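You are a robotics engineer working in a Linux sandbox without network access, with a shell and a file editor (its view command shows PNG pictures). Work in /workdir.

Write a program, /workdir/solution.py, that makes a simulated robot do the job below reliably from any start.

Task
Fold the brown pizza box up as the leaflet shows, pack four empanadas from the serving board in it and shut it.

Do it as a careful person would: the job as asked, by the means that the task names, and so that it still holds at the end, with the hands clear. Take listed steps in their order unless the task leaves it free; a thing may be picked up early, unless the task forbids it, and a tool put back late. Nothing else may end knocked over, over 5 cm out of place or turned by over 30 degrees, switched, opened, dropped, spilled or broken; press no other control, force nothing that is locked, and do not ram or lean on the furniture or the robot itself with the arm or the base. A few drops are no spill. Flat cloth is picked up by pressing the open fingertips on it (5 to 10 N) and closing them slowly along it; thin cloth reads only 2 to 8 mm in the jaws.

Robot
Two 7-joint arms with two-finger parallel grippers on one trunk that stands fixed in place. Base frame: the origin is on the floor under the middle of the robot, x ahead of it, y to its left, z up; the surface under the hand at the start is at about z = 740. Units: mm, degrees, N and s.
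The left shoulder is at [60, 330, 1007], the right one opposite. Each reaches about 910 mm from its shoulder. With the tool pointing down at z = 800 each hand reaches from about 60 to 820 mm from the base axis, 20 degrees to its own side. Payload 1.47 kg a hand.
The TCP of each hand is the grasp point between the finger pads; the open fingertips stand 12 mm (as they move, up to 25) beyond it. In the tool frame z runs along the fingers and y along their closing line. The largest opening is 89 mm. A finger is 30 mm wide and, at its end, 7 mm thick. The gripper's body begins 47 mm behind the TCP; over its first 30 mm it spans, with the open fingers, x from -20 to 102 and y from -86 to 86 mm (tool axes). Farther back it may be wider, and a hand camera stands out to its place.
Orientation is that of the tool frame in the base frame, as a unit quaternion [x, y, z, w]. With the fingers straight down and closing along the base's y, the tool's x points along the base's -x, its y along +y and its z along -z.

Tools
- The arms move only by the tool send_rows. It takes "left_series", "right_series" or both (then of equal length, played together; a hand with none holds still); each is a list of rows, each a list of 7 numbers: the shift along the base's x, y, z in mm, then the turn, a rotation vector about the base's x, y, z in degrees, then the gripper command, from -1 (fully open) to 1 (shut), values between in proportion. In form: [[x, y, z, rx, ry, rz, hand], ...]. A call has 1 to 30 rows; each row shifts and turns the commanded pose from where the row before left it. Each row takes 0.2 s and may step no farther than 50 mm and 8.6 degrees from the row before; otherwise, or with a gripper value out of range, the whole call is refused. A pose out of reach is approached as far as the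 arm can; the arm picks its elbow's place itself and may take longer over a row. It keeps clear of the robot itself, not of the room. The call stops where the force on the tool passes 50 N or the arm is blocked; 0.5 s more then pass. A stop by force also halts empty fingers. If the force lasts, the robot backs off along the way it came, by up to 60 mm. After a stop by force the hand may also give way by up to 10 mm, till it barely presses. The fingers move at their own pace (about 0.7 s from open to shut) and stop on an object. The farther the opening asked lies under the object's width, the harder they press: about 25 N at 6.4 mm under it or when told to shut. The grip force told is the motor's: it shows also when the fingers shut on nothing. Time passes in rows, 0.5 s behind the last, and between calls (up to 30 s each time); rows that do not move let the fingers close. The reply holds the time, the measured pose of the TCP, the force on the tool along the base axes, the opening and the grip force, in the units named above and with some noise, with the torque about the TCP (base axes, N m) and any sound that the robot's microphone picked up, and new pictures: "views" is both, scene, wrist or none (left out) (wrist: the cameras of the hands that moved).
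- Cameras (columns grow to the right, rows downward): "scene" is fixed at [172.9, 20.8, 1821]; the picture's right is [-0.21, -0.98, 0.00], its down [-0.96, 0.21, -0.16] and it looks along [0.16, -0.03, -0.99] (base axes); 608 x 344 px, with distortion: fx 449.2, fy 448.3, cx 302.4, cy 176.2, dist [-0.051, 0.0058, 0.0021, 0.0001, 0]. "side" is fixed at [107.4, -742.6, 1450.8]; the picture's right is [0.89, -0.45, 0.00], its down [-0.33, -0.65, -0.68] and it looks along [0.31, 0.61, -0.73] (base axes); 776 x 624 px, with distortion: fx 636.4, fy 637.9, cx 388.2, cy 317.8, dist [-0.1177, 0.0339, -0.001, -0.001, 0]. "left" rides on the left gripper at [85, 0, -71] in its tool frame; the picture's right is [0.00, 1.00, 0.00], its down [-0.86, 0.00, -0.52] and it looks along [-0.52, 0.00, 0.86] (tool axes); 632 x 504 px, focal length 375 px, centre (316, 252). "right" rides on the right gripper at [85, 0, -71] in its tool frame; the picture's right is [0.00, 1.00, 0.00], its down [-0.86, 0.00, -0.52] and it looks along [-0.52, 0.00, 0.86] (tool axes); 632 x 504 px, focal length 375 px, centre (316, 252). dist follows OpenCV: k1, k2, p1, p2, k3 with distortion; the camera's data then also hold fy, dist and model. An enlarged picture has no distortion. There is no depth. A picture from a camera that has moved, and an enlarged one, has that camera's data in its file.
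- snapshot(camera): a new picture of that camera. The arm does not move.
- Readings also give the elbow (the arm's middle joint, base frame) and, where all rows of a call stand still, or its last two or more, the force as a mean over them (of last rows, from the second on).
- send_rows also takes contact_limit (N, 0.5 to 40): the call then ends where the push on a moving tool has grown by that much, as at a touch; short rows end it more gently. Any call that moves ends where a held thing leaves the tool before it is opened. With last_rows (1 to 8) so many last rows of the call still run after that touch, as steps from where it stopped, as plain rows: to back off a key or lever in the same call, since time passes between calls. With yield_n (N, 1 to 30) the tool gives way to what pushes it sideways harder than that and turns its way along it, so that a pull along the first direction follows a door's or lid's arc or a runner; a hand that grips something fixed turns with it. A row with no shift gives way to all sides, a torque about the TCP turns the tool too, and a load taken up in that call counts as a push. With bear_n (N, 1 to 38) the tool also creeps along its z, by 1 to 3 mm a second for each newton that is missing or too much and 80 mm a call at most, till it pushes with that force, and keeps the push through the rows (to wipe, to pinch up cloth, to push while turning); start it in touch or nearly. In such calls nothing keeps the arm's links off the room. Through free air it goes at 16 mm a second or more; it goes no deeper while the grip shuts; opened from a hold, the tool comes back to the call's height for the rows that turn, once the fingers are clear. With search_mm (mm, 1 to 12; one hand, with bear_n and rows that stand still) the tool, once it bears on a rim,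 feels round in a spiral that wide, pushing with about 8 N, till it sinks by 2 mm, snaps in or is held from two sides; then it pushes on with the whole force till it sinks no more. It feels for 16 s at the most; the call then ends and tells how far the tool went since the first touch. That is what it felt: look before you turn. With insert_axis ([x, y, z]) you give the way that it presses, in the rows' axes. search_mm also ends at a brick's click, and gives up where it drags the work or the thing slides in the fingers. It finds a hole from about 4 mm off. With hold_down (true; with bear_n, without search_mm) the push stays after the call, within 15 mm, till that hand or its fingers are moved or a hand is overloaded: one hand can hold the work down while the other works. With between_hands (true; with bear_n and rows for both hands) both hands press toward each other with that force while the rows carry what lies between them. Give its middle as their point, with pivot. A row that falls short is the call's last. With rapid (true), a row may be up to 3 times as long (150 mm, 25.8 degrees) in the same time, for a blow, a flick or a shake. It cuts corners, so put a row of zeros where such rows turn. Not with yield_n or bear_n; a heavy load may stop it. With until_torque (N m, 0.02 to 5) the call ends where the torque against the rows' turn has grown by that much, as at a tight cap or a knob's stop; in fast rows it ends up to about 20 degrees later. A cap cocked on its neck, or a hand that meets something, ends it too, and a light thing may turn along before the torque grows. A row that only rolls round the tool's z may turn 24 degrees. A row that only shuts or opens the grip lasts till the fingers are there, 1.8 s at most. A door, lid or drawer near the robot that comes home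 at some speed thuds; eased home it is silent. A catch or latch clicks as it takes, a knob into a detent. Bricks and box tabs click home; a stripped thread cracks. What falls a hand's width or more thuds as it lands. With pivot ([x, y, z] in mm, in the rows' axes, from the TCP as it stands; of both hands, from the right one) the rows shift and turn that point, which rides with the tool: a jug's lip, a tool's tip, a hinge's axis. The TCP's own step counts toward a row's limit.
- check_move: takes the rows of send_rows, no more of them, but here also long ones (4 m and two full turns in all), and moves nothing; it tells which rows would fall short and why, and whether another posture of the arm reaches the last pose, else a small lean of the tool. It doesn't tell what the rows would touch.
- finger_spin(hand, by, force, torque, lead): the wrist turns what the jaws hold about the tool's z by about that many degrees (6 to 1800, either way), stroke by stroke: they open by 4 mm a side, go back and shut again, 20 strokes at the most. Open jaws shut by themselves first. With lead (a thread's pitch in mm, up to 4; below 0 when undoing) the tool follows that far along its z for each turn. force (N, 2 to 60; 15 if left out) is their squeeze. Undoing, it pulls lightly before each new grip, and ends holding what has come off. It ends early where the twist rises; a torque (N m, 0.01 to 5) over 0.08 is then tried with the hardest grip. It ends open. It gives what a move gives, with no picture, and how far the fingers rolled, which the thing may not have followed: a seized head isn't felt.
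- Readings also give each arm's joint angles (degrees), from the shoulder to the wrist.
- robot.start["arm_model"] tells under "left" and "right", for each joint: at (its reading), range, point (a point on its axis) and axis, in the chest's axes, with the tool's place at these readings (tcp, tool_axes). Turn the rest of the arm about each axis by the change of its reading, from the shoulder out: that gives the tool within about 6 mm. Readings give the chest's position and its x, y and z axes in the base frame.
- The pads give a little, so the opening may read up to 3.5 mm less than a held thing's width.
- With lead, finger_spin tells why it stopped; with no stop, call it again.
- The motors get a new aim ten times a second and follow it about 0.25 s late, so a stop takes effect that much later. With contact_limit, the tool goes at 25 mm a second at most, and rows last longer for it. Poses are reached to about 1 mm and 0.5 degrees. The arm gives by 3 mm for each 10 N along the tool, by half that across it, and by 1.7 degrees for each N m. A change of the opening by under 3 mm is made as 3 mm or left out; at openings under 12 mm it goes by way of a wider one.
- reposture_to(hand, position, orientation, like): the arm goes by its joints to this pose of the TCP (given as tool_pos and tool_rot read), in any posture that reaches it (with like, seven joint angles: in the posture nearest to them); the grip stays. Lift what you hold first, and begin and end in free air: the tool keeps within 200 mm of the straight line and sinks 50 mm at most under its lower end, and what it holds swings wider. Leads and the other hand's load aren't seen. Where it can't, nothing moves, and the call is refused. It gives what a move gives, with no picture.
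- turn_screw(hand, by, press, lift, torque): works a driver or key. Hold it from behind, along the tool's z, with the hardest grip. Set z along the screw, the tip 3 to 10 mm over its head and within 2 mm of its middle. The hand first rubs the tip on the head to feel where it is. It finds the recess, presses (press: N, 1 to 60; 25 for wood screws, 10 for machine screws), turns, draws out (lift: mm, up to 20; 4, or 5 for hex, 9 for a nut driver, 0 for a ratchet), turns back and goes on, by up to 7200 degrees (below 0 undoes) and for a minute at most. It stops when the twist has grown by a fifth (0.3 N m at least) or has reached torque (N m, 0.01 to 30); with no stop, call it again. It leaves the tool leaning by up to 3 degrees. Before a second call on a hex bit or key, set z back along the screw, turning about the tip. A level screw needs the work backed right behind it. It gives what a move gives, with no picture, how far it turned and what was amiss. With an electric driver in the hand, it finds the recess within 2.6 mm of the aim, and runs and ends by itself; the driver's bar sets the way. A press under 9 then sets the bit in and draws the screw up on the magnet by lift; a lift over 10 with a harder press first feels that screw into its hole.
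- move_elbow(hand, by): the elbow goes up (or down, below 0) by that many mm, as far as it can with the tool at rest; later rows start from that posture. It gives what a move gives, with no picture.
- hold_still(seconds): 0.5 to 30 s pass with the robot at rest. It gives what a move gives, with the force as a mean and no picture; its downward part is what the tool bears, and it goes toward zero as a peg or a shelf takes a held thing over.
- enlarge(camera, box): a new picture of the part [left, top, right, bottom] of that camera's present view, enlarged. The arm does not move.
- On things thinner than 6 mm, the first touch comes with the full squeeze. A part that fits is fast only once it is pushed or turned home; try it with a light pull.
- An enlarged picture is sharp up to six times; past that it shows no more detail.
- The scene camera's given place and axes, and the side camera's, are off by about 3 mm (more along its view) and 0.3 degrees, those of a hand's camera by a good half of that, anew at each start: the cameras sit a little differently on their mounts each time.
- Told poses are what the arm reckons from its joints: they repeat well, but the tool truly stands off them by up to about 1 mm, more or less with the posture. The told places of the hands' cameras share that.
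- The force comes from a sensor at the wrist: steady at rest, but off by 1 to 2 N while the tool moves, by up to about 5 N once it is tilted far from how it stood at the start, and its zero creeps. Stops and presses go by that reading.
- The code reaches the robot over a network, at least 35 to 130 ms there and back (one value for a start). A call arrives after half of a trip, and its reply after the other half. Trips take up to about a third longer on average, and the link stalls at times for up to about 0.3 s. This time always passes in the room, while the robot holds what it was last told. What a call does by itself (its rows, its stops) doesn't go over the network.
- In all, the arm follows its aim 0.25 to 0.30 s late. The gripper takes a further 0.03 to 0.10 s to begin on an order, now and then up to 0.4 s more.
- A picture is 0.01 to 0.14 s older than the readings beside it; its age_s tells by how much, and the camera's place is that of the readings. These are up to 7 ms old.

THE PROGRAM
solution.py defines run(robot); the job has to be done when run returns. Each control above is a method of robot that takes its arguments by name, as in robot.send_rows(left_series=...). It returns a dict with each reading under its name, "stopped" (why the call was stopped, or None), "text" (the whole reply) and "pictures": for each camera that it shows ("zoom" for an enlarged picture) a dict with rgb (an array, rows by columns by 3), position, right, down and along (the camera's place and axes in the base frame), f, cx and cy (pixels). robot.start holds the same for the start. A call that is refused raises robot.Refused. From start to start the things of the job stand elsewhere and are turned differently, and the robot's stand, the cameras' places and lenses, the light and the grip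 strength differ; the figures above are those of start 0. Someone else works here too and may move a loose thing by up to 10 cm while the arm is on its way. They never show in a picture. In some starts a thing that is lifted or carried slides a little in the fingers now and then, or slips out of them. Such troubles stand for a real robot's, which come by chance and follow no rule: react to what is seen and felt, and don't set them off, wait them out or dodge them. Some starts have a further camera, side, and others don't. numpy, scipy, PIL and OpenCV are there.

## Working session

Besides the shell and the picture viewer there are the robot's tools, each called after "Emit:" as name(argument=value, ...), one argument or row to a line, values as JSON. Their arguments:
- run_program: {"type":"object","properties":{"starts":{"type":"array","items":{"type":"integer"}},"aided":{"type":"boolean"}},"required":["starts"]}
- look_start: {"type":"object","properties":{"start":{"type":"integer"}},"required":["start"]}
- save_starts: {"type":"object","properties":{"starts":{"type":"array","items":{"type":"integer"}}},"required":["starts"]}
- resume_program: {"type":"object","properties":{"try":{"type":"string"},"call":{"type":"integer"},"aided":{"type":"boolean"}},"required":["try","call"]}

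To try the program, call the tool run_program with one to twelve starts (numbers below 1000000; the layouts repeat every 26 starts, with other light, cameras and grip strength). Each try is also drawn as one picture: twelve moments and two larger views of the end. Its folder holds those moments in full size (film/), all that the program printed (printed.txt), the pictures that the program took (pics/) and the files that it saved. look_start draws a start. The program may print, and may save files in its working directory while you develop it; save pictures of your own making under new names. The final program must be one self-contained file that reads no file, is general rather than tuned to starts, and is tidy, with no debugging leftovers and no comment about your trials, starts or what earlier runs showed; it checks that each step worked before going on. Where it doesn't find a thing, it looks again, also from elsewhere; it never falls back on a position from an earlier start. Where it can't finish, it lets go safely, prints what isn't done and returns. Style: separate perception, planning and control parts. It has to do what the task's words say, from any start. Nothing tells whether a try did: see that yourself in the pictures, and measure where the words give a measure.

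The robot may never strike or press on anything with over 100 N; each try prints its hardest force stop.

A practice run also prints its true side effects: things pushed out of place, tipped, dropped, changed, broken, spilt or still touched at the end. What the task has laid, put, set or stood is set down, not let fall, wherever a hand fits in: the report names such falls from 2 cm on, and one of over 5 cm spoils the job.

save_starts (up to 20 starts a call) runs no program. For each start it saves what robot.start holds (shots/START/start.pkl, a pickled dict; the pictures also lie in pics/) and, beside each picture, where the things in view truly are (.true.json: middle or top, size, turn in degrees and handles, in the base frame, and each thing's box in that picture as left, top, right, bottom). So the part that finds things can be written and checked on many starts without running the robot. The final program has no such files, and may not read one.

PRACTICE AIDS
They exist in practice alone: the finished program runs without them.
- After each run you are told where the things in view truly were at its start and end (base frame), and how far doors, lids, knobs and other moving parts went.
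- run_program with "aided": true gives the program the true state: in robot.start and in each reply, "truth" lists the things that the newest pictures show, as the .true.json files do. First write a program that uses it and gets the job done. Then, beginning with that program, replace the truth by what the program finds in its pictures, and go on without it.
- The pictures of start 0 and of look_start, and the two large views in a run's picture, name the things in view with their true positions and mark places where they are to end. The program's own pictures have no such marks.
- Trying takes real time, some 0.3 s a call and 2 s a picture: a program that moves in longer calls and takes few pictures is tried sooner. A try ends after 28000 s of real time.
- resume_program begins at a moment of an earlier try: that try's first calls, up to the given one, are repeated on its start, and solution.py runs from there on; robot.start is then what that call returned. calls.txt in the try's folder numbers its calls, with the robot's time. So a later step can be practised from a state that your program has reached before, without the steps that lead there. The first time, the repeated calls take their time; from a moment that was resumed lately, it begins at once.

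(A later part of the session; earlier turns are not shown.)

```bash
cd /workdir && cat src/p0_head.py src/p2_plan.py
```

```text
"""Fold a pizza box from its flat blank, pack four empanadas in it and shut it.

The program has four parts: a model of the box, perception (colour classes, a silhouette fit
of the jointed box, the table's free room, empanadas), planning (arm kinematics, where the box
should lie for each fold) and control (the hands, then the steps of the job).

Box frame: u runs across the box toward the robot, v from the front wall toward the lid and
w up from the table. Lengths are in mm, angles in degrees and forces in N.
"""
import math
import re
from functools import partial
from typing import NamedTuple

import cv2
import numpy as np
from scipy.optimize import least_squares
from scipy.spatial.transform import Rotation

TABLE_Z = 740.0
HANDS = ("left", "right")
U, V, W = np.eye(3)


class Failed(Exception):
    """A step could not be done."""


def cos(angle):
    return math.cos(math.radians(angle))


def sin(angle):
    return math.sin(math.radians(angle))


def wrap(angle):
    return (angle + 180) % 360 - 180


def unit(vector):
    return np.asarray(vector, float) / np.linalg.norm(vector)


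def turned(axis, angle):
    """Rotation matrix for a turn about a unit axis."""
    x, y, z = axis
    cross = np.array([[0, -z, y], [z, 0, -x], [-y, x, 0]])
    return np.eye(3) + sin(angle) * cross + (1 - cos(angle)) * cross @ cross


def from_rotvec(vector):
    return Rotation.from_rotvec(np.radians(vector)).as_matrix()


def to_rotvec(matrix):
    return np.degrees(Rotation.from_matrix(matrix).as_rotvec())


# ----------------------------------------------------------------------------------------------
# The box
# ----------------------------------------------------------------------------------------------

CARD = 3.0
SIDE_U, EAR_V, WALL_V, LID_V, WING_U, FLAP_V = 121.5, 78.2, 81.5, 129.7, 116.6, 282.8
SIDE_HEIGHT, FLAP_LENGTH = 48.5, 40.0
NEAR, FAR = 1, -1
FRONT, BACK = -1, 1


def side_name(side):
    return "near side" if side == NEAR else "far side"


def ear_name(side, end):
    return ("near" if side == NEAR else "far") + (" front ear" if end == FRONT else " back ear")


def wing_name(side):
    return "near wing" if side == NEAR else "far wing"


def blank_panels():
    """Each panel of the flat blank: name -> (parent, point on its crease, way it sticks out, outline)."""
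    def mirrored(*half):
        return [*half, *[(-u, v) for u, v in reversed(half)]]

    panels = {
        "base": (None, 0 * U, V, mirrored((123, -WALL_V), (123, WALL_V))),
        "front wall": ("base", -WALL_V * V, -V, mirrored((123.5, -129.5), (123.5, -WALL_V))),
        "wall top": ("front wall", -129.5 * V, -V, mirrored((119.5, -136.6), (119.5, -129.5))),
        "inner wall": ("wall top", -136.6 * V, -V, mirrored((117, -181.5), (119.5, -136.6))),
        "back wall": ("base", WALL_V * V, V, mirrored((123, WALL_V), (123, LID_V))),
        "lid": ("back wall", LID_V * V, V, mirrored((118.5, LID_V), (118.5, FLAP_V))),
        "flap": ("lid", FLAP_V * V, V, mirrored((113, FLAP_V), (101.5, 323))),
    }
    for s in (NEAR, FAR):
        def across(*points):
            return [(s * u, v) for u, v in points]

        panels[side_name(s)] = ("base", s * SIDE_U * U, s * U,
                                across((SIDE_U, -77), (170, -77), (170, 77), (SIDE_U, 77)))
        for end, tip in ((FRONT, 136.5), (BACK, 132.5)):
            outline = across((125, end * 77), (125, end * tip), (158.5, end * tip),
                             (168.5, end * (tip - 20)), (168.5, end * 77))
            panels[ear_name(s, end)] = (side_name(s), end * EAR_V * V, end * V, outline)
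        panels[wing_name(s)] = ("lid", s * WING_U * U, s * U, across(
            (WING_U, 135.5), (128, 138), (140, 150), (150, 164), (157.5, 180), (157.5, 261), (WING_U, 276)))
    return panels


PANELS = blank_panels()


def panel_points(spacing=None):
    """Corners of all panels, or points spaced along their edges: panel index, point, edge direction."""
    found = []
    for index, (_, _, _, outline) in enumerate(PANELS.values()):
        corners = np.array([(u, v, CARD / 2) for u, v in outline])
        for a, b in zip(corners, np.roll(corners, -1, 0)):
            count = max(1, int(np.linalg.norm(b - a) / spacing)) if spacing else 1
            for share in (np.arange(count) + 0.5) / count if spacing else [0]:
                found.append((index, a + share * (b - a), unit(b - a)))
    return tuple(np.array(column) for column in zip(*found))


CORNER_PANEL, CORNERS, _ = panel_points()
RIM_PANEL, RIM, RIM_WAY = panel_points(5.0)
RIM[(RIM[:, 1] < -181) & (np.abs(np.abs(RIM[:, 0]) - 67.5) < 17)] -= 3 * V  # the inner wall's two tabs


class Box:
    """Where the box lies (x, y, yaw) and how far each crease is folded, all under their names."""

    def __init__(self, values):
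        self.values = {**dict.fromkeys(PANELS, 0.0), **values}
        self.origin = np.array([self["x"], self["y"], TABLE_Z])
        self.axes = turned(W, self["yaw"])

    def __getitem__(self, name):
        return self.values[name]

    def changed(self, values):
        return Box({**self.values, **values})

    def to_base(self, local):
        return self.origin + np.asarray(local, float) @ self.axes.T

    def to_local(self, point):
        return (np.asarray(point, float) - self.origin) @ self.axes

    def panel_poses(self):
        """Rotations and shifts that take each panel from the flat blank to the base frame."""
        poses = {None: (self.axes, self.origin)}
        for name, (parent, crease, out, _) in PANELS.items():
            rot, shift = poses[parent]
            if self[name]:
                fold, pivot = turned((out[1], -out[0], 0), self[name]), crease + W * CARD / 2
                rot, shift = rot @ fold, shift + rot @ (pivot - fold @ pivot)
            poses[name] = rot, shift
        return tuple(np.array([poses[name][k] for name in PANELS]) for k in (0, 1))

    def place(self, panel, flat):
        """Base-frame places of points of the flat blank, given the index of each one's panel."""
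        rots, shifts = self.panel_poses()
        return np.einsum("nij,...nj->...ni", rots[panel], flat) + shifts[panel]

    def faces(self, panel, flat):
        """As place, for the card's two faces."""
        return self.place(panel, np.array([flat - W * CARD / 2, flat + W * CARD / 2]))


# ----------------------------------------------------------------------------------------------
# Planning
# ----------------------------------------------------------------------------------------------

OPEN = 88.9
FINGER_HALF = 15.0


class Pose(NamedTuple):
    """A hand's TCP, orientation and opening, and the least number of rows to get there."""
    position: np.ndarray
    rotation: np.ndarray
    opening: float = 0.0
    rows: int = 1

    def slow(self, rows):
        return self._replace(rows=rows)

    def opened(self, opening):
        return self._replace(opening=opening)

    def moved(self, shift):
        return self._replace(position=self.position + shift, rows=1)

    def on(self, box):
        """This box-frame pose in the base frame."""
        return self._replace(position=box.to_base(self.position), rotation=box.axes @ self.rotation)


def tip_length(opening):
    """How far the fingertips stand beyond the TCP; the fingers swing on 55 mm links."""
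    return math.sqrt(55 ** 2 - (opening / 2 - 9) ** 2) - 29.9


def tool_axes(x, z):
    return np.array([x, np.cross(z, x), z]).T


def heading(azimuth):
    return np.array([cos(azimuth), sin(azimuth), 0.0])


def tool_down(azimuth, lean=0.0):
    """Fingers down with the camera toward azimuth, and the hand leaning that way by lean."""
    return turned(heading(azimuth + 90), lean) @ tool_axes(heading(azimuth), -W)


def tips_at(point, rotation, opening=0.0, lead=0.0):
    """Pose with the fingertips at point; with lead, their edge that faces away from the camera."""
    return Pose(np.asarray(point, float) - rotation @ [-lead, 0, tip_length(opening)], rotation, opening)


def presser(u, v, azimuth, lean=0.0, opening=OPEN, w=CARD):
    """Pose in which the fingertips just touch the card."""
    return tips_at((u, v, w + 14 * abs(sin(lean))), tool_down(azimuth, lean), opening)


def side_holder(side):
    return presser(-side * 62, -15, 180 if side == NEAR else 0)


BACK_EAR_HOLDER = presser(0, -60, 270, 12)
FRONT_HOLDER = presser(0, 68, 90, 15)
LID_HOLDER = presser(0, -22, 270, 12)


def side_pusher(side, out, w):
    """Shut fingers with their narrow side out mm outside a side wall's crease."""
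    return tips_at((side * (SIDE_U + out), 10, w), tool_down(0 if side == NEAR else 180, -2), lead=FINGER_HALF)


def ear_pusher(side, end, angle, radius=46, w=8):
    azimuth = 90 if end == BACK else 30 if side == NEAR else 150
    point = side * (SIDE_U - radius * sin(angle)), end * (EAR_V + radius * cos(angle)), w
    return tips_at(point, tool_down(azimuth))


def front_pusher(out, w):
    return tips_at((0, -WALL_V - out, w), tool_down(270, -2), lead=FINGER_HALF)


def front_jaws(inner, w, outer=None):
    """Jaws across the front wall, with their pads at these distances outside its crease."""
    outer = inner if outer is None else outer
    return tips_at((15, -WALL_V - (inner + outer) / 2, w), tool_down(180), outer - inner)


def top_crease(wall):
    """How far out and up the crease along the top of the front wall lies."""
    return 48 * cos(wall), CARD / 2 + 48 * sin(wall)


def top_folder(wall, lean, opening, push=0.0):
    """Jaws astride the front panels: one fingertip inside the front wall, the other pad behind the inner wall."""
    tip = -WALL_V * V + CARD / 2 * W + 38 * slope(180 - wall) + (CARD / 2 - push) * slope(90 - wall)
    return tips_at(tip + 15 * U + opening / 2 * slope(180 - lean), tool_axes(-U, -slope(90 - lean)), opening)


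def top_catcher(wall, lean, opening=42.0):
    """Jaws leaning away from the box, with the lower fingertip on the front wall's outer face."""
    tip = -WALL_V * V + CARD / 2 * W + 38 * slope(180 - wall) - CARD / 2 * slope(90 - wall)
    return tips_at(tip + 15 * U + opening / 2 * slope(lean), tool_axes(-U, -slope(90 + lean)), opening)


def top_roller(wall, top, radius=28):
    """Shut fingers that touch the inner wall's outer face, radius mm from the front wall's top."""
    out, w = top_crease(wall)
    angle = wall + top
    over = max(0.0, -cos(angle))
    out += max(radius * cos(angle), 52 * cos(angle)) + 8.5 - 1.5 * over
    return front_jaws(out, w + radius * sin(angle) + 1.5 * over)


def lid_pusher(out, w):
    return tips_at((0, LID_V + out, w), tool_down(90, -2), lead=FINGER_HALF)


def slope(angle):
    return np.array([0, cos(angle), sin(angle)])


def lid_frame(wall, lid):
    """The lid's crease, the direction along the lid, and the direction out of its inner face."""
    crease = WALL_V * V + CARD / 2 * W + (LID_V - WALL_V) * slope(wall)
    return crease, slope(wall + lid), slope(wall + lid + 90)


def flap_crease(wall, lid):
    crease, along, _ = lid_frame(wall, lid)
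    return crease + (FLAP_V - LID_V) * along


def flap_jaws(wall, lid, flap, depth, opening=0.0, elevation=None):
    """Jaws reaching depth mm over the end of the lid's flap, in line with it unless told otherwise."""
    way = slope(wall + lid + flap)
    rotation = tool_axes(-U, -way if elevation is None else -slope(elevation))
    return tips_at(flap_crease(wall, lid) + (FLAP_LENGTH - depth) * way, rotation, opening)


def wing_jaws(wall, lid, side, angle, along_lid, opening=0.0):
    """Jaws on a wing that is folded by angle, coming along the lid and leaning out to clear the flap."""
    crease, along, inward = lid_frame(wall, lid)
    way = side * cos(angle) * U + sin(angle) * inward
    rotation = tool_axes(sin(14) * along - cos(14) * way, -cos(14) * along - sin(14) * way)
    return tips_at(crease + side * WING_U * U + along_lid * along + 30 * way, rotation, opening)


def wing_squeezer(wall, lid, side, out, along_lid=112, rear=-9, front=26):
    """Jaws astride the lid's edge, out mm outside a wing's crease, with their pads behind and before it."""
    crease, along, inward = lid_frame(wall, lid)
    rotation = tool_axes(cos(14) * side * U - sin(14) * along, -cos(14) * along - sin(14) * side * U)
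    point = crease + side * (WING_U + out) * U + along_lid * along + (rear + front) / 2 * inward
    return tips_at(point, rotation, front - rear)


SLOTS = ((-54, -23), (54, -23), (-54, 39), (54, 39))


def lid_closer(wall, lid, radius, sink=0.0, lean=15):
    """A fingertip behind the lid: at the flap's crease while the lid is low, then radius mm up the lid."""
    crease, along, inward = lid_frame(wall, lid)
    if wall + lid < 75:
        point = flap_crease(wall, lid) - CARD / 2 * inward - 25 * slope(75)
    else:
        point = crease + radius * along + (sink - CARD / 2) * inward
    return tips_at(point + 25 * U, tool_down(90, lean), lead=FINGER_HALF)


def flap_guide(v, w):
    return tips_at((-25, v, w), tool_down(270, 12), lead=FINGER_HALF)


def lookout(hand, x):
    """Base-frame pose from which a hand's camera overlooks its half of the table."""
    if hand == "left":
        return Pose(np.array([x, 170, 1185.0]), tool_down(90, -18), OPEN)
    return Pose(np.array([x, -330, 1185.0]), tool_down(270, -15), OPEN)


CALIBRATION_POSES = {
    "right": [tips_at((u, v, w), tool_down(azimuth), OPEN)
              for u, v, w, azimuth in ((0, 255, 170, 90), (-105, 110, 200, 180), (0, -110, 170, 270))],
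    "left": [tips_at((u, v, w), tool_down(azimuth), OPEN)
             for u, v, w, azimuth in ((0, -120, 170, 270), (-95, -80, 200, 180), (0, -50, 190, 90))],
}


def side_station(side):
    return [("left", side_holder(side)), ("left", side_holder(side).moved(70 * W)), *(("right", side_pusher(side, *p)) for p in ((57, 0), (55, 130), (-60, 11)))]


def ear_station(hand, end):
    return [(hand, ear_pusher(side, end, *p)) for side in (NEAR, FAR) for p in ((-78, 58), (-78, 58, 110), (0,), (140,))]


def lid_station():
    wall, lid = 32, 17
    poses = [flap_jaws(0, 14, 0, -40, 30, 35), flap_jaws(92, 10, -14, 22), flap_jaws(20, 2, 104, 24)]
    for side in (NEAR, FAR):
        poses += [wing_jaws(wall, lid, side, 0, 180, 40), wing_jaws(wall, lid, side, 132, 121),
                  wing_squeezer(wall, lid, side, 48, 180), wing_squeezer(wall, lid, side, 48)]
    return [("left", LID_HOLDER), *(("right", pose) for pose in poses)]


STATIONS = {
    "far side": side_station(FAR),
    "near side": side_station(NEAR),
    "back ears": [("left", BACK_EAR_HOLDER), *ear_station("right", BACK)],
    "front": [("right", FRONT_HOLDER), *ear_station("left", FRONT), ("left", front_pusher(107, 0))],
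    "lid": [("right", lid_pusher(200, 0)), *lid_station()],
    "packing": [("left", tips_at((u, v, w), tool_down(180), 54)) for u, v in SLOTS for w in (7, 100)],
    "closing": [("right", lid_closer(26, 17, 0)), ("right", lid_closer(91, 76, 70)), ("left", flap_guide(-150, 130))],
}


def hand_points(pose):
    """Points that outline the fingers, the gripper's body, the camera and the wrist."""
    finger, body = pose.opening / 2 + 7, 62 + 0.27 * pose.opening
    points = [(x, s * y, z) for s in (-1, 1) for x, y, z in (
        (-FINGER_HALF, finger, tip_length(pose.opening)), (FINGER_HALF, finger, tip_length(pose.opening)),
        (0, body, -50), (104, 25, -55), (-65, 20, -100), (0, 55, -247))]
    return pose.position + np.array(points) @ pose.rotation.T


class Arm:
    """An arm's kinematics, from the model that the robot gives."""

    def __init__(self, start, hand):
        model, chest = start["arm_model"][hand], np.array(start["chest axes"]).T
        self.at = np.array(model["at"], float)
        self.low, self.high = np.array(model["range"], float).T
        self.points = np.array(model["point"]) @ chest.T + start["chest position"]
        self.axes = np.array([unit(chest @ axis) for axis in model["axis"]])
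        self.tcp = chest @ model["tcp"] + start["chest position"]
        self.tool = chest @ np.array(model["tool_axes"]).T
        self.shoulder = self.points[1]

    def forward(self, joints):
        """The TCP, the tool's axes and the Jacobian at these joint angles."""
        rot, shift, points, axes = np.eye(3), np.zeros(3), [], []
        for point, axis, angle in zip(self.points, self.axes, joints - self.at):
            points.append(rot @ point + shift)
            axes.append(rot @ axis)
            turn = turned(axis, angle)
            rot, shift = rot @ turn, shift + rot @ (point - turn @ point)
        tcp = rot @ self.tcp + shift
        return tcp, rot @ self.tool, np.vstack([np.cross(axes, tcp - points).T, np.transpose(axes)])

    def inverse(self, pose):
        """Joint angles with the elbow straight up that reach a pose, or None."""
        way = pose.position - 200 * pose.rotation[:, 2] - self.shoulder
        joints = np.array([math.degrees(math.atan2(way[1], way[0])) * self.axes[0, 2], 17, 0, 109, 0, 52, 0])
        camera = self.forward(joints)[1].T @ pose.rotation[:, 0]
        joints[6] = math.degrees(math.atan2(camera[1], camera[0])) * np.sign(self.axes[6] @ self.tool[:, 2])
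        free, weight = [0, 1, 3, 4, 5, 6], np.array([1 / 300] * 3 + [1] * 3)
        for _ in range(60):
            tcp, rotation, jacobian = self.forward(joints)
            error = weight * np.r_[pose.position - tcp, np.radians(to_rotvec(pose.rotation @ rotation.T))]
            if np.abs(error).max() < 2e-3:
                joints[6] = wrap(joints[6])
                return joints
            jacobian = weight[:, None] * jacobian[:, free]
            step = np.degrees(jacobian.T @ np.linalg.solve(jacobian @ jacobian.T + 1e-3 * np.eye(6), error))
            joints[free] += step * min(1, 28 / np.abs(step).max())
        return None

    def reach_margin(self, tcp, tool_z):
        """How far the wrist is inside the shell that it can reach, for arrays of poses."""
        way = tcp - 247 * tool_z - self.shoulder
        length = np.linalg.norm(way, axis=-1)
        across = np.sqrt(np.maximum(0, 1 - ((way * tool_z).sum(-1) / length) ** 2))
        stretch = length - 76 * across
        return np.minimum(622 - stretch, stretch - 150)


class Placer:
    """Chooses where the box should lie, so that both hands reach it and touch nothing else."""

    YAW, YAW_RANGE, ENOUGH = 188, 16, 12

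    def __init__(self, arms, room):
        self.arms, self.room = arms, room

    @staticmethod
    def spread_out(places, points, shift=1):
        """Box-frame points (or, without shift, directions) at each of the places (x, y, yaw)."""
        c, s = (f(np.radians(places[:, 2:])) for f in (np.cos, np.sin))
        u, v, w = np.atleast_2d(points).T
        return np.stack([shift * places[:, :1] + c * u - s * v, shift * places[:, 1:2] + s * u + c * v,
                         shift * TABLE_Z + w + 0 * c], -1)

    def robot_clearance(self, points):
        return np.minimum.reduce([np.linalg.norm(points[..., :2] - arm.shoulder[:2], axis=-1) - 85
                                  for arm in self.arms.values()])

    def reach(self, places, poses):
        return np.minimum.reduce([self.arms[hand].reach_margin(
            self.spread_out(places, pose.position), self.spread_out(places, pose.rotation[:, 2], 0))[:, 0]
            for hand, pose in poses])

    def margin(self, places, poses):
        """The least room, in mm, that these hand poses leave with the box at each place."""
        points = self.spread_out(places, np.concatenate([hand_points(pose) for _, pose in poses]))
        corners = self.spread_out(places, [(u, v, 0) for u in (-SIDE_U, SIDE_U) for v in (-WALL_V, WALL_V)])
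        return np.minimum.reduce([
            self.reach(places, poses), self.room.clearance(points).min(1) - 12,
            self.robot_clearance(points).min(1) - 30, self.room.read(self.room.inset, corners).min(1),
            3 * (self.YAW_RANGE - np.abs(wrap(places[:, 2] - self.YAW)))])

    def box_clearance(self, places, box):
        points = self.spread_out(places, box.to_local(box.place(RIM_PANEL, RIM)[::6]))
        return np.minimum(self.room.clearance(points), self.robot_clearance(points)).min(1)

    def choose(self, box, station, movers):
        """A better place for the work at this station, or None if the box may stay where it is."""
        here = np.array([[box["x"], box["y"], self.YAW + wrap(box["yaw"] - self.YAW)]])
        now = self.margin(here, STATIONS[station])[0]
        if now >= 0:
            return None
        places = np.mgrid[290:620:10, -330:40:10, 172:205:4].reshape(3, -1).T.astype(float)
        places = places[self.reach(places, movers) > -5]
        margin = self.margin(places, STATIONS[station])
        places, margin = places[margin > now + 5], margin[margin > now + 5]
        score = np.minimum(margin, self.ENOUGH) - 0.01 * np.linalg.norm((places - here) * [1, 1, 3], axis=1)
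        names = list(STATIONS)
        for rank, later in enumerate(names[names.index(station) + 1:]):
            score += 0.25 * 0.6 ** rank * np.clip(self.margin(places, STATIONS[later]), -30, self.ENOUGH)
        tight = self.box_clearance(here, box)[0]
        for share in np.linspace(1, 0.125, 8):
            free = self.box_clearance(here + share * (places - here), box) >= min(12, tight - 2 + 14 * share)
            places, score = places[free], score[free]
        if not len(places):
            return None
        return box.changed(dict(zip(("x", "y", "yaw"), places[np.argmax(score)])))


def outward(arm, point):
    """Azimuth from an arm's shoulder to a point; a camera turned that way has the wrist mid-range."""
    return math.degrees(math.atan2(point[1] - arm.shoulder[1], point[0] - arm.shoulder[0]))


def grasp_azimuth(arm, room, empanada):
    """Which way the camera should face to take an empanada across its width."""
    middle = outward(arm, empanada.foot)

    def merit(azimuth):
        points = hand_points(tips_at(empanada.foot, tool_down(azimuth), 62))
        twist = abs(azimuth - middle)
        return min(room.leaflet_clearance(points).min(), 20) - 0.02 * twist - 3 * max(0, twist - 150)

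    return max((middle + wrap(empanada.yaw + flip - middle) for flip in (0, 180)), key=merit)
```

```bash
cd /workdir && cat src/p3_ctrl.py
```

```text
# ----------------------------------------------------------------------------------------------
# Control
# ----------------------------------------------------------------------------------------------

class Rig:
    """Moves the hands through base-frame poses and keeps track of what they were last told.

    offsets holds by how much each arm's own reckoning of its place is off.
    """

    ROWS_PER_CALL = 30
    GIVE, SIDEWAYS_GIVE = 0.5, 0.17

    def __init__(self, robot):
        self.robot, self.reply = robot, robot.start
        self.arms = {hand: Arm(robot.start, hand) for hand in HANDS}
        self.offsets = {hand: np.zeros(3) for hand in HANDS}
        self.told = {hand: self.measured(hand) for hand in HANDS}
        self.zero = {hand: np.zeros(3) for hand in HANDS}
        self.holding = {}
        self.clicks = 0

    def measured(self, hand):
        return Pose(np.array(self.reply[hand + "_tool_pos"], float) - self.offsets[hand],
                    Rotation.from_quat(self.reply[hand + "_tool_rot"]).as_matrix(), self.opening(hand))

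    def opening(self, hand):
        return float(self.reply[hand + "_opening"])

    def grip_force(self, hand):
        return float(self.reply[hand + "_gripper_force"])

    def force(self, hand):
        return np.array(self.reply[hand + "_ft_force"], float) - self.zero[hand]

    def tare(self, hand):
        self.zero[hand] = np.array(self.reply[hand + "_ft_force"], float)

    def tip_height(self, hand):
        pose = self.measured(hand)
        return pose.position[2] + pose.rotation[2, 2] * tip_length(pose.opening) - TABLE_Z

    def sync(self, hand):
        self.told[hand] = self.measured(hand).opened(self.told[hand].opening)

    @staticmethod
    def interpolate(start, way, step):
        """One pose for each row that it takes to follow the way."""
        poses = []
        for goal in way:
            shift, turn = goal.position - start.position, to_rotvec(goal.rotation @ start.rotation.T)
            count = max(goal.rows, math.ceil(np.linalg.norm(shift) / step), math.ceil(np.linalg.norm(turn) / 8))
            poses += [Pose(start.position + share * shift, from_rotvec(share * turn) @ start.rotation,
                           start.opening + share * (goal.opening - start.opening))
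                      for share in np.arange(1, count + 1) / count]
            start = goal
        return poses

    @staticmethod
    def row(start, goal):
        return [*map(float, goal.position - start.position), *map(float, to_rotvec(goal.rotation @ start.rotation.T)),
                float(np.clip(1 - 2 * goal.opening / OPEN, -1, 1))]

    def move(self, step=40, carrying=False, **ways):
        """Lead hands (left=, right=) through lists of poses; further arguments go to send_rows.

        Returns True if a contact_limit ended the move. Raises Failed if anything else stops it.
        """
        plans = {hand: self.interpolate(self.told[hand], ways.pop(hand), step) for hand in HANDS if hand in ways}
        while any(plans.values()):
            count = min(self.ROWS_PER_CALL, max(map(len, plans.values())))
            batch = {hand: (plan + [(plan or [self.told[hand]])[-1]] * count)[:count] for hand, plan in plans.items()}
            self.reply = self.robot.send_rows(**ways, **{
                hand + "_series": list(map(self.row, [self.told[hand]] + poses, poses))
                for hand, poses in batch.items()})
            self.clicks += sum(heard.count("click") for heard in re.findall("heard:.*", self.reply["text"]))
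            stop = self.reply["stopped"] or ("out of reach" if "out of reach" in self.reply["text"] else None)
            if not stop:
                self.told.update({hand: poses[-1] for hand, poses in batch.items()})
                plans = {hand: plan[count:] for hand, plan in plans.items()}
                continue
            row = re.search(r"row (\d+)", stop)
            done = min(int(row.group(1)), count) if row else count
            for hand, poses in batch.items():
                self.told[hand] = self.measured(hand).opened(poses[done - 1].opening)
            if "contact_limit" in ways and "as much as was asked" in stop:
                return True
            if carrying or "held thing left" not in stop:
                raise Failed("a move was cut short: " + stop)
            plans = {hand: self.interpolate(self.told[hand], plan[done:] or batch[hand][-1:], 1.2 * step)
                     for hand, plan in plans.items()}
        return False

    def grip(self, hand, opening):
        """Set the jaws in a single row, with the hand at rest. Returns the force that they then hold with."""
        self.told[hand] = self.told[hand].opened(opening)
        self.reply = self.robot.send_rows(**{hand + "_series": [self.row(self.told[hand], self.told[hand])]})
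        if self.reply["stopped"]:
            self.sync(hand)
            return 0.0
        return self.grip_force(hand)

    def travel(self, hand, pose):
        """Go through free air by the joints, which also brings the elbow back up."""
        joints = self.arms[hand].inverse(pose)
        if joints is None:
            raise Failed(f"the {hand} hand can't reach {np.round(pose.position)}")
        if abs(pose.opening - self.told[hand].opening) > 1:
            self.move(**{hand: [self.told[hand].opened(pose.opening).slow(1)]})
        try:
            self.reply = self.robot.reposture_to(
                hand=hand, position=(pose.position + self.offsets[hand]).tolist(), like=joints.tolist(),
                orientation=Rotation.from_matrix(pose.rotation).as_quat().tolist())
        except self.robot.Refused as refusal:
            raise Failed(f"the {hand} arm has no way there: {refusal}")
        self.sync(hand)
        if self.reply["stopped"]:
            raise Failed("a move was cut short: " + self.reply["stopped"])
        self.tare(hand)

    def above(self, hand, pose, height):
        """A pose that is higher and, where the arm is stretched, as much nearer as keeps it in reach."""
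        way = (self.arms[hand].shoulder - pose.position) * [1, 1, 0]
        nearer = height ** 2 / 1000 if np.linalg.norm(way) > 560 else 0
        return pose.moved(height * W + nearer * unit(way))

    def pressed(self, hand, pose, force):
        """What to command so that a hand, which gives under load, presses straight down at pose."""
        inward = unit((self.arms[hand].shoulder - pose.position) * [1, 1, 0])
        return pose.moved(force * (self.SIDEWAYS_GIVE * inward - self.GIVE * W))

    def hold(self, hand, pose, force, pull):
        """Press down at pose, from just above it, and keep pressing while the other hand works.

        pull is a sideways force with which the hand leans against the other hand's coming push.
        """
        self.holding[hand] = pose
        self.move(**{hand: [pose.moved(-W).slow(4), self.pressed(hand, pose, force).slow(5)]})
        shift = 0.8 * self.GIVE * (self.force(hand) + pull) * [1, 1, 0]
        braced = self.told[hand].moved(shift)
        self.move(**{hand: [braced.slow(3), braced.slow(4)]}, bear_n=float(force), hold_down=True)
        if self.force(hand)[2] < 0.6 * force:
            raise Failed(f"the {hand} hand finds nothing to press on")

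    def release(self, hand):
        pose = self.holding.pop(hand, None)
        if pose:
            self.move(**{hand: [pose.moved(2 * W).slow(3), pose.moved(65 * W), self.above(hand, pose, 130)]})
            self.sync(hand)
```

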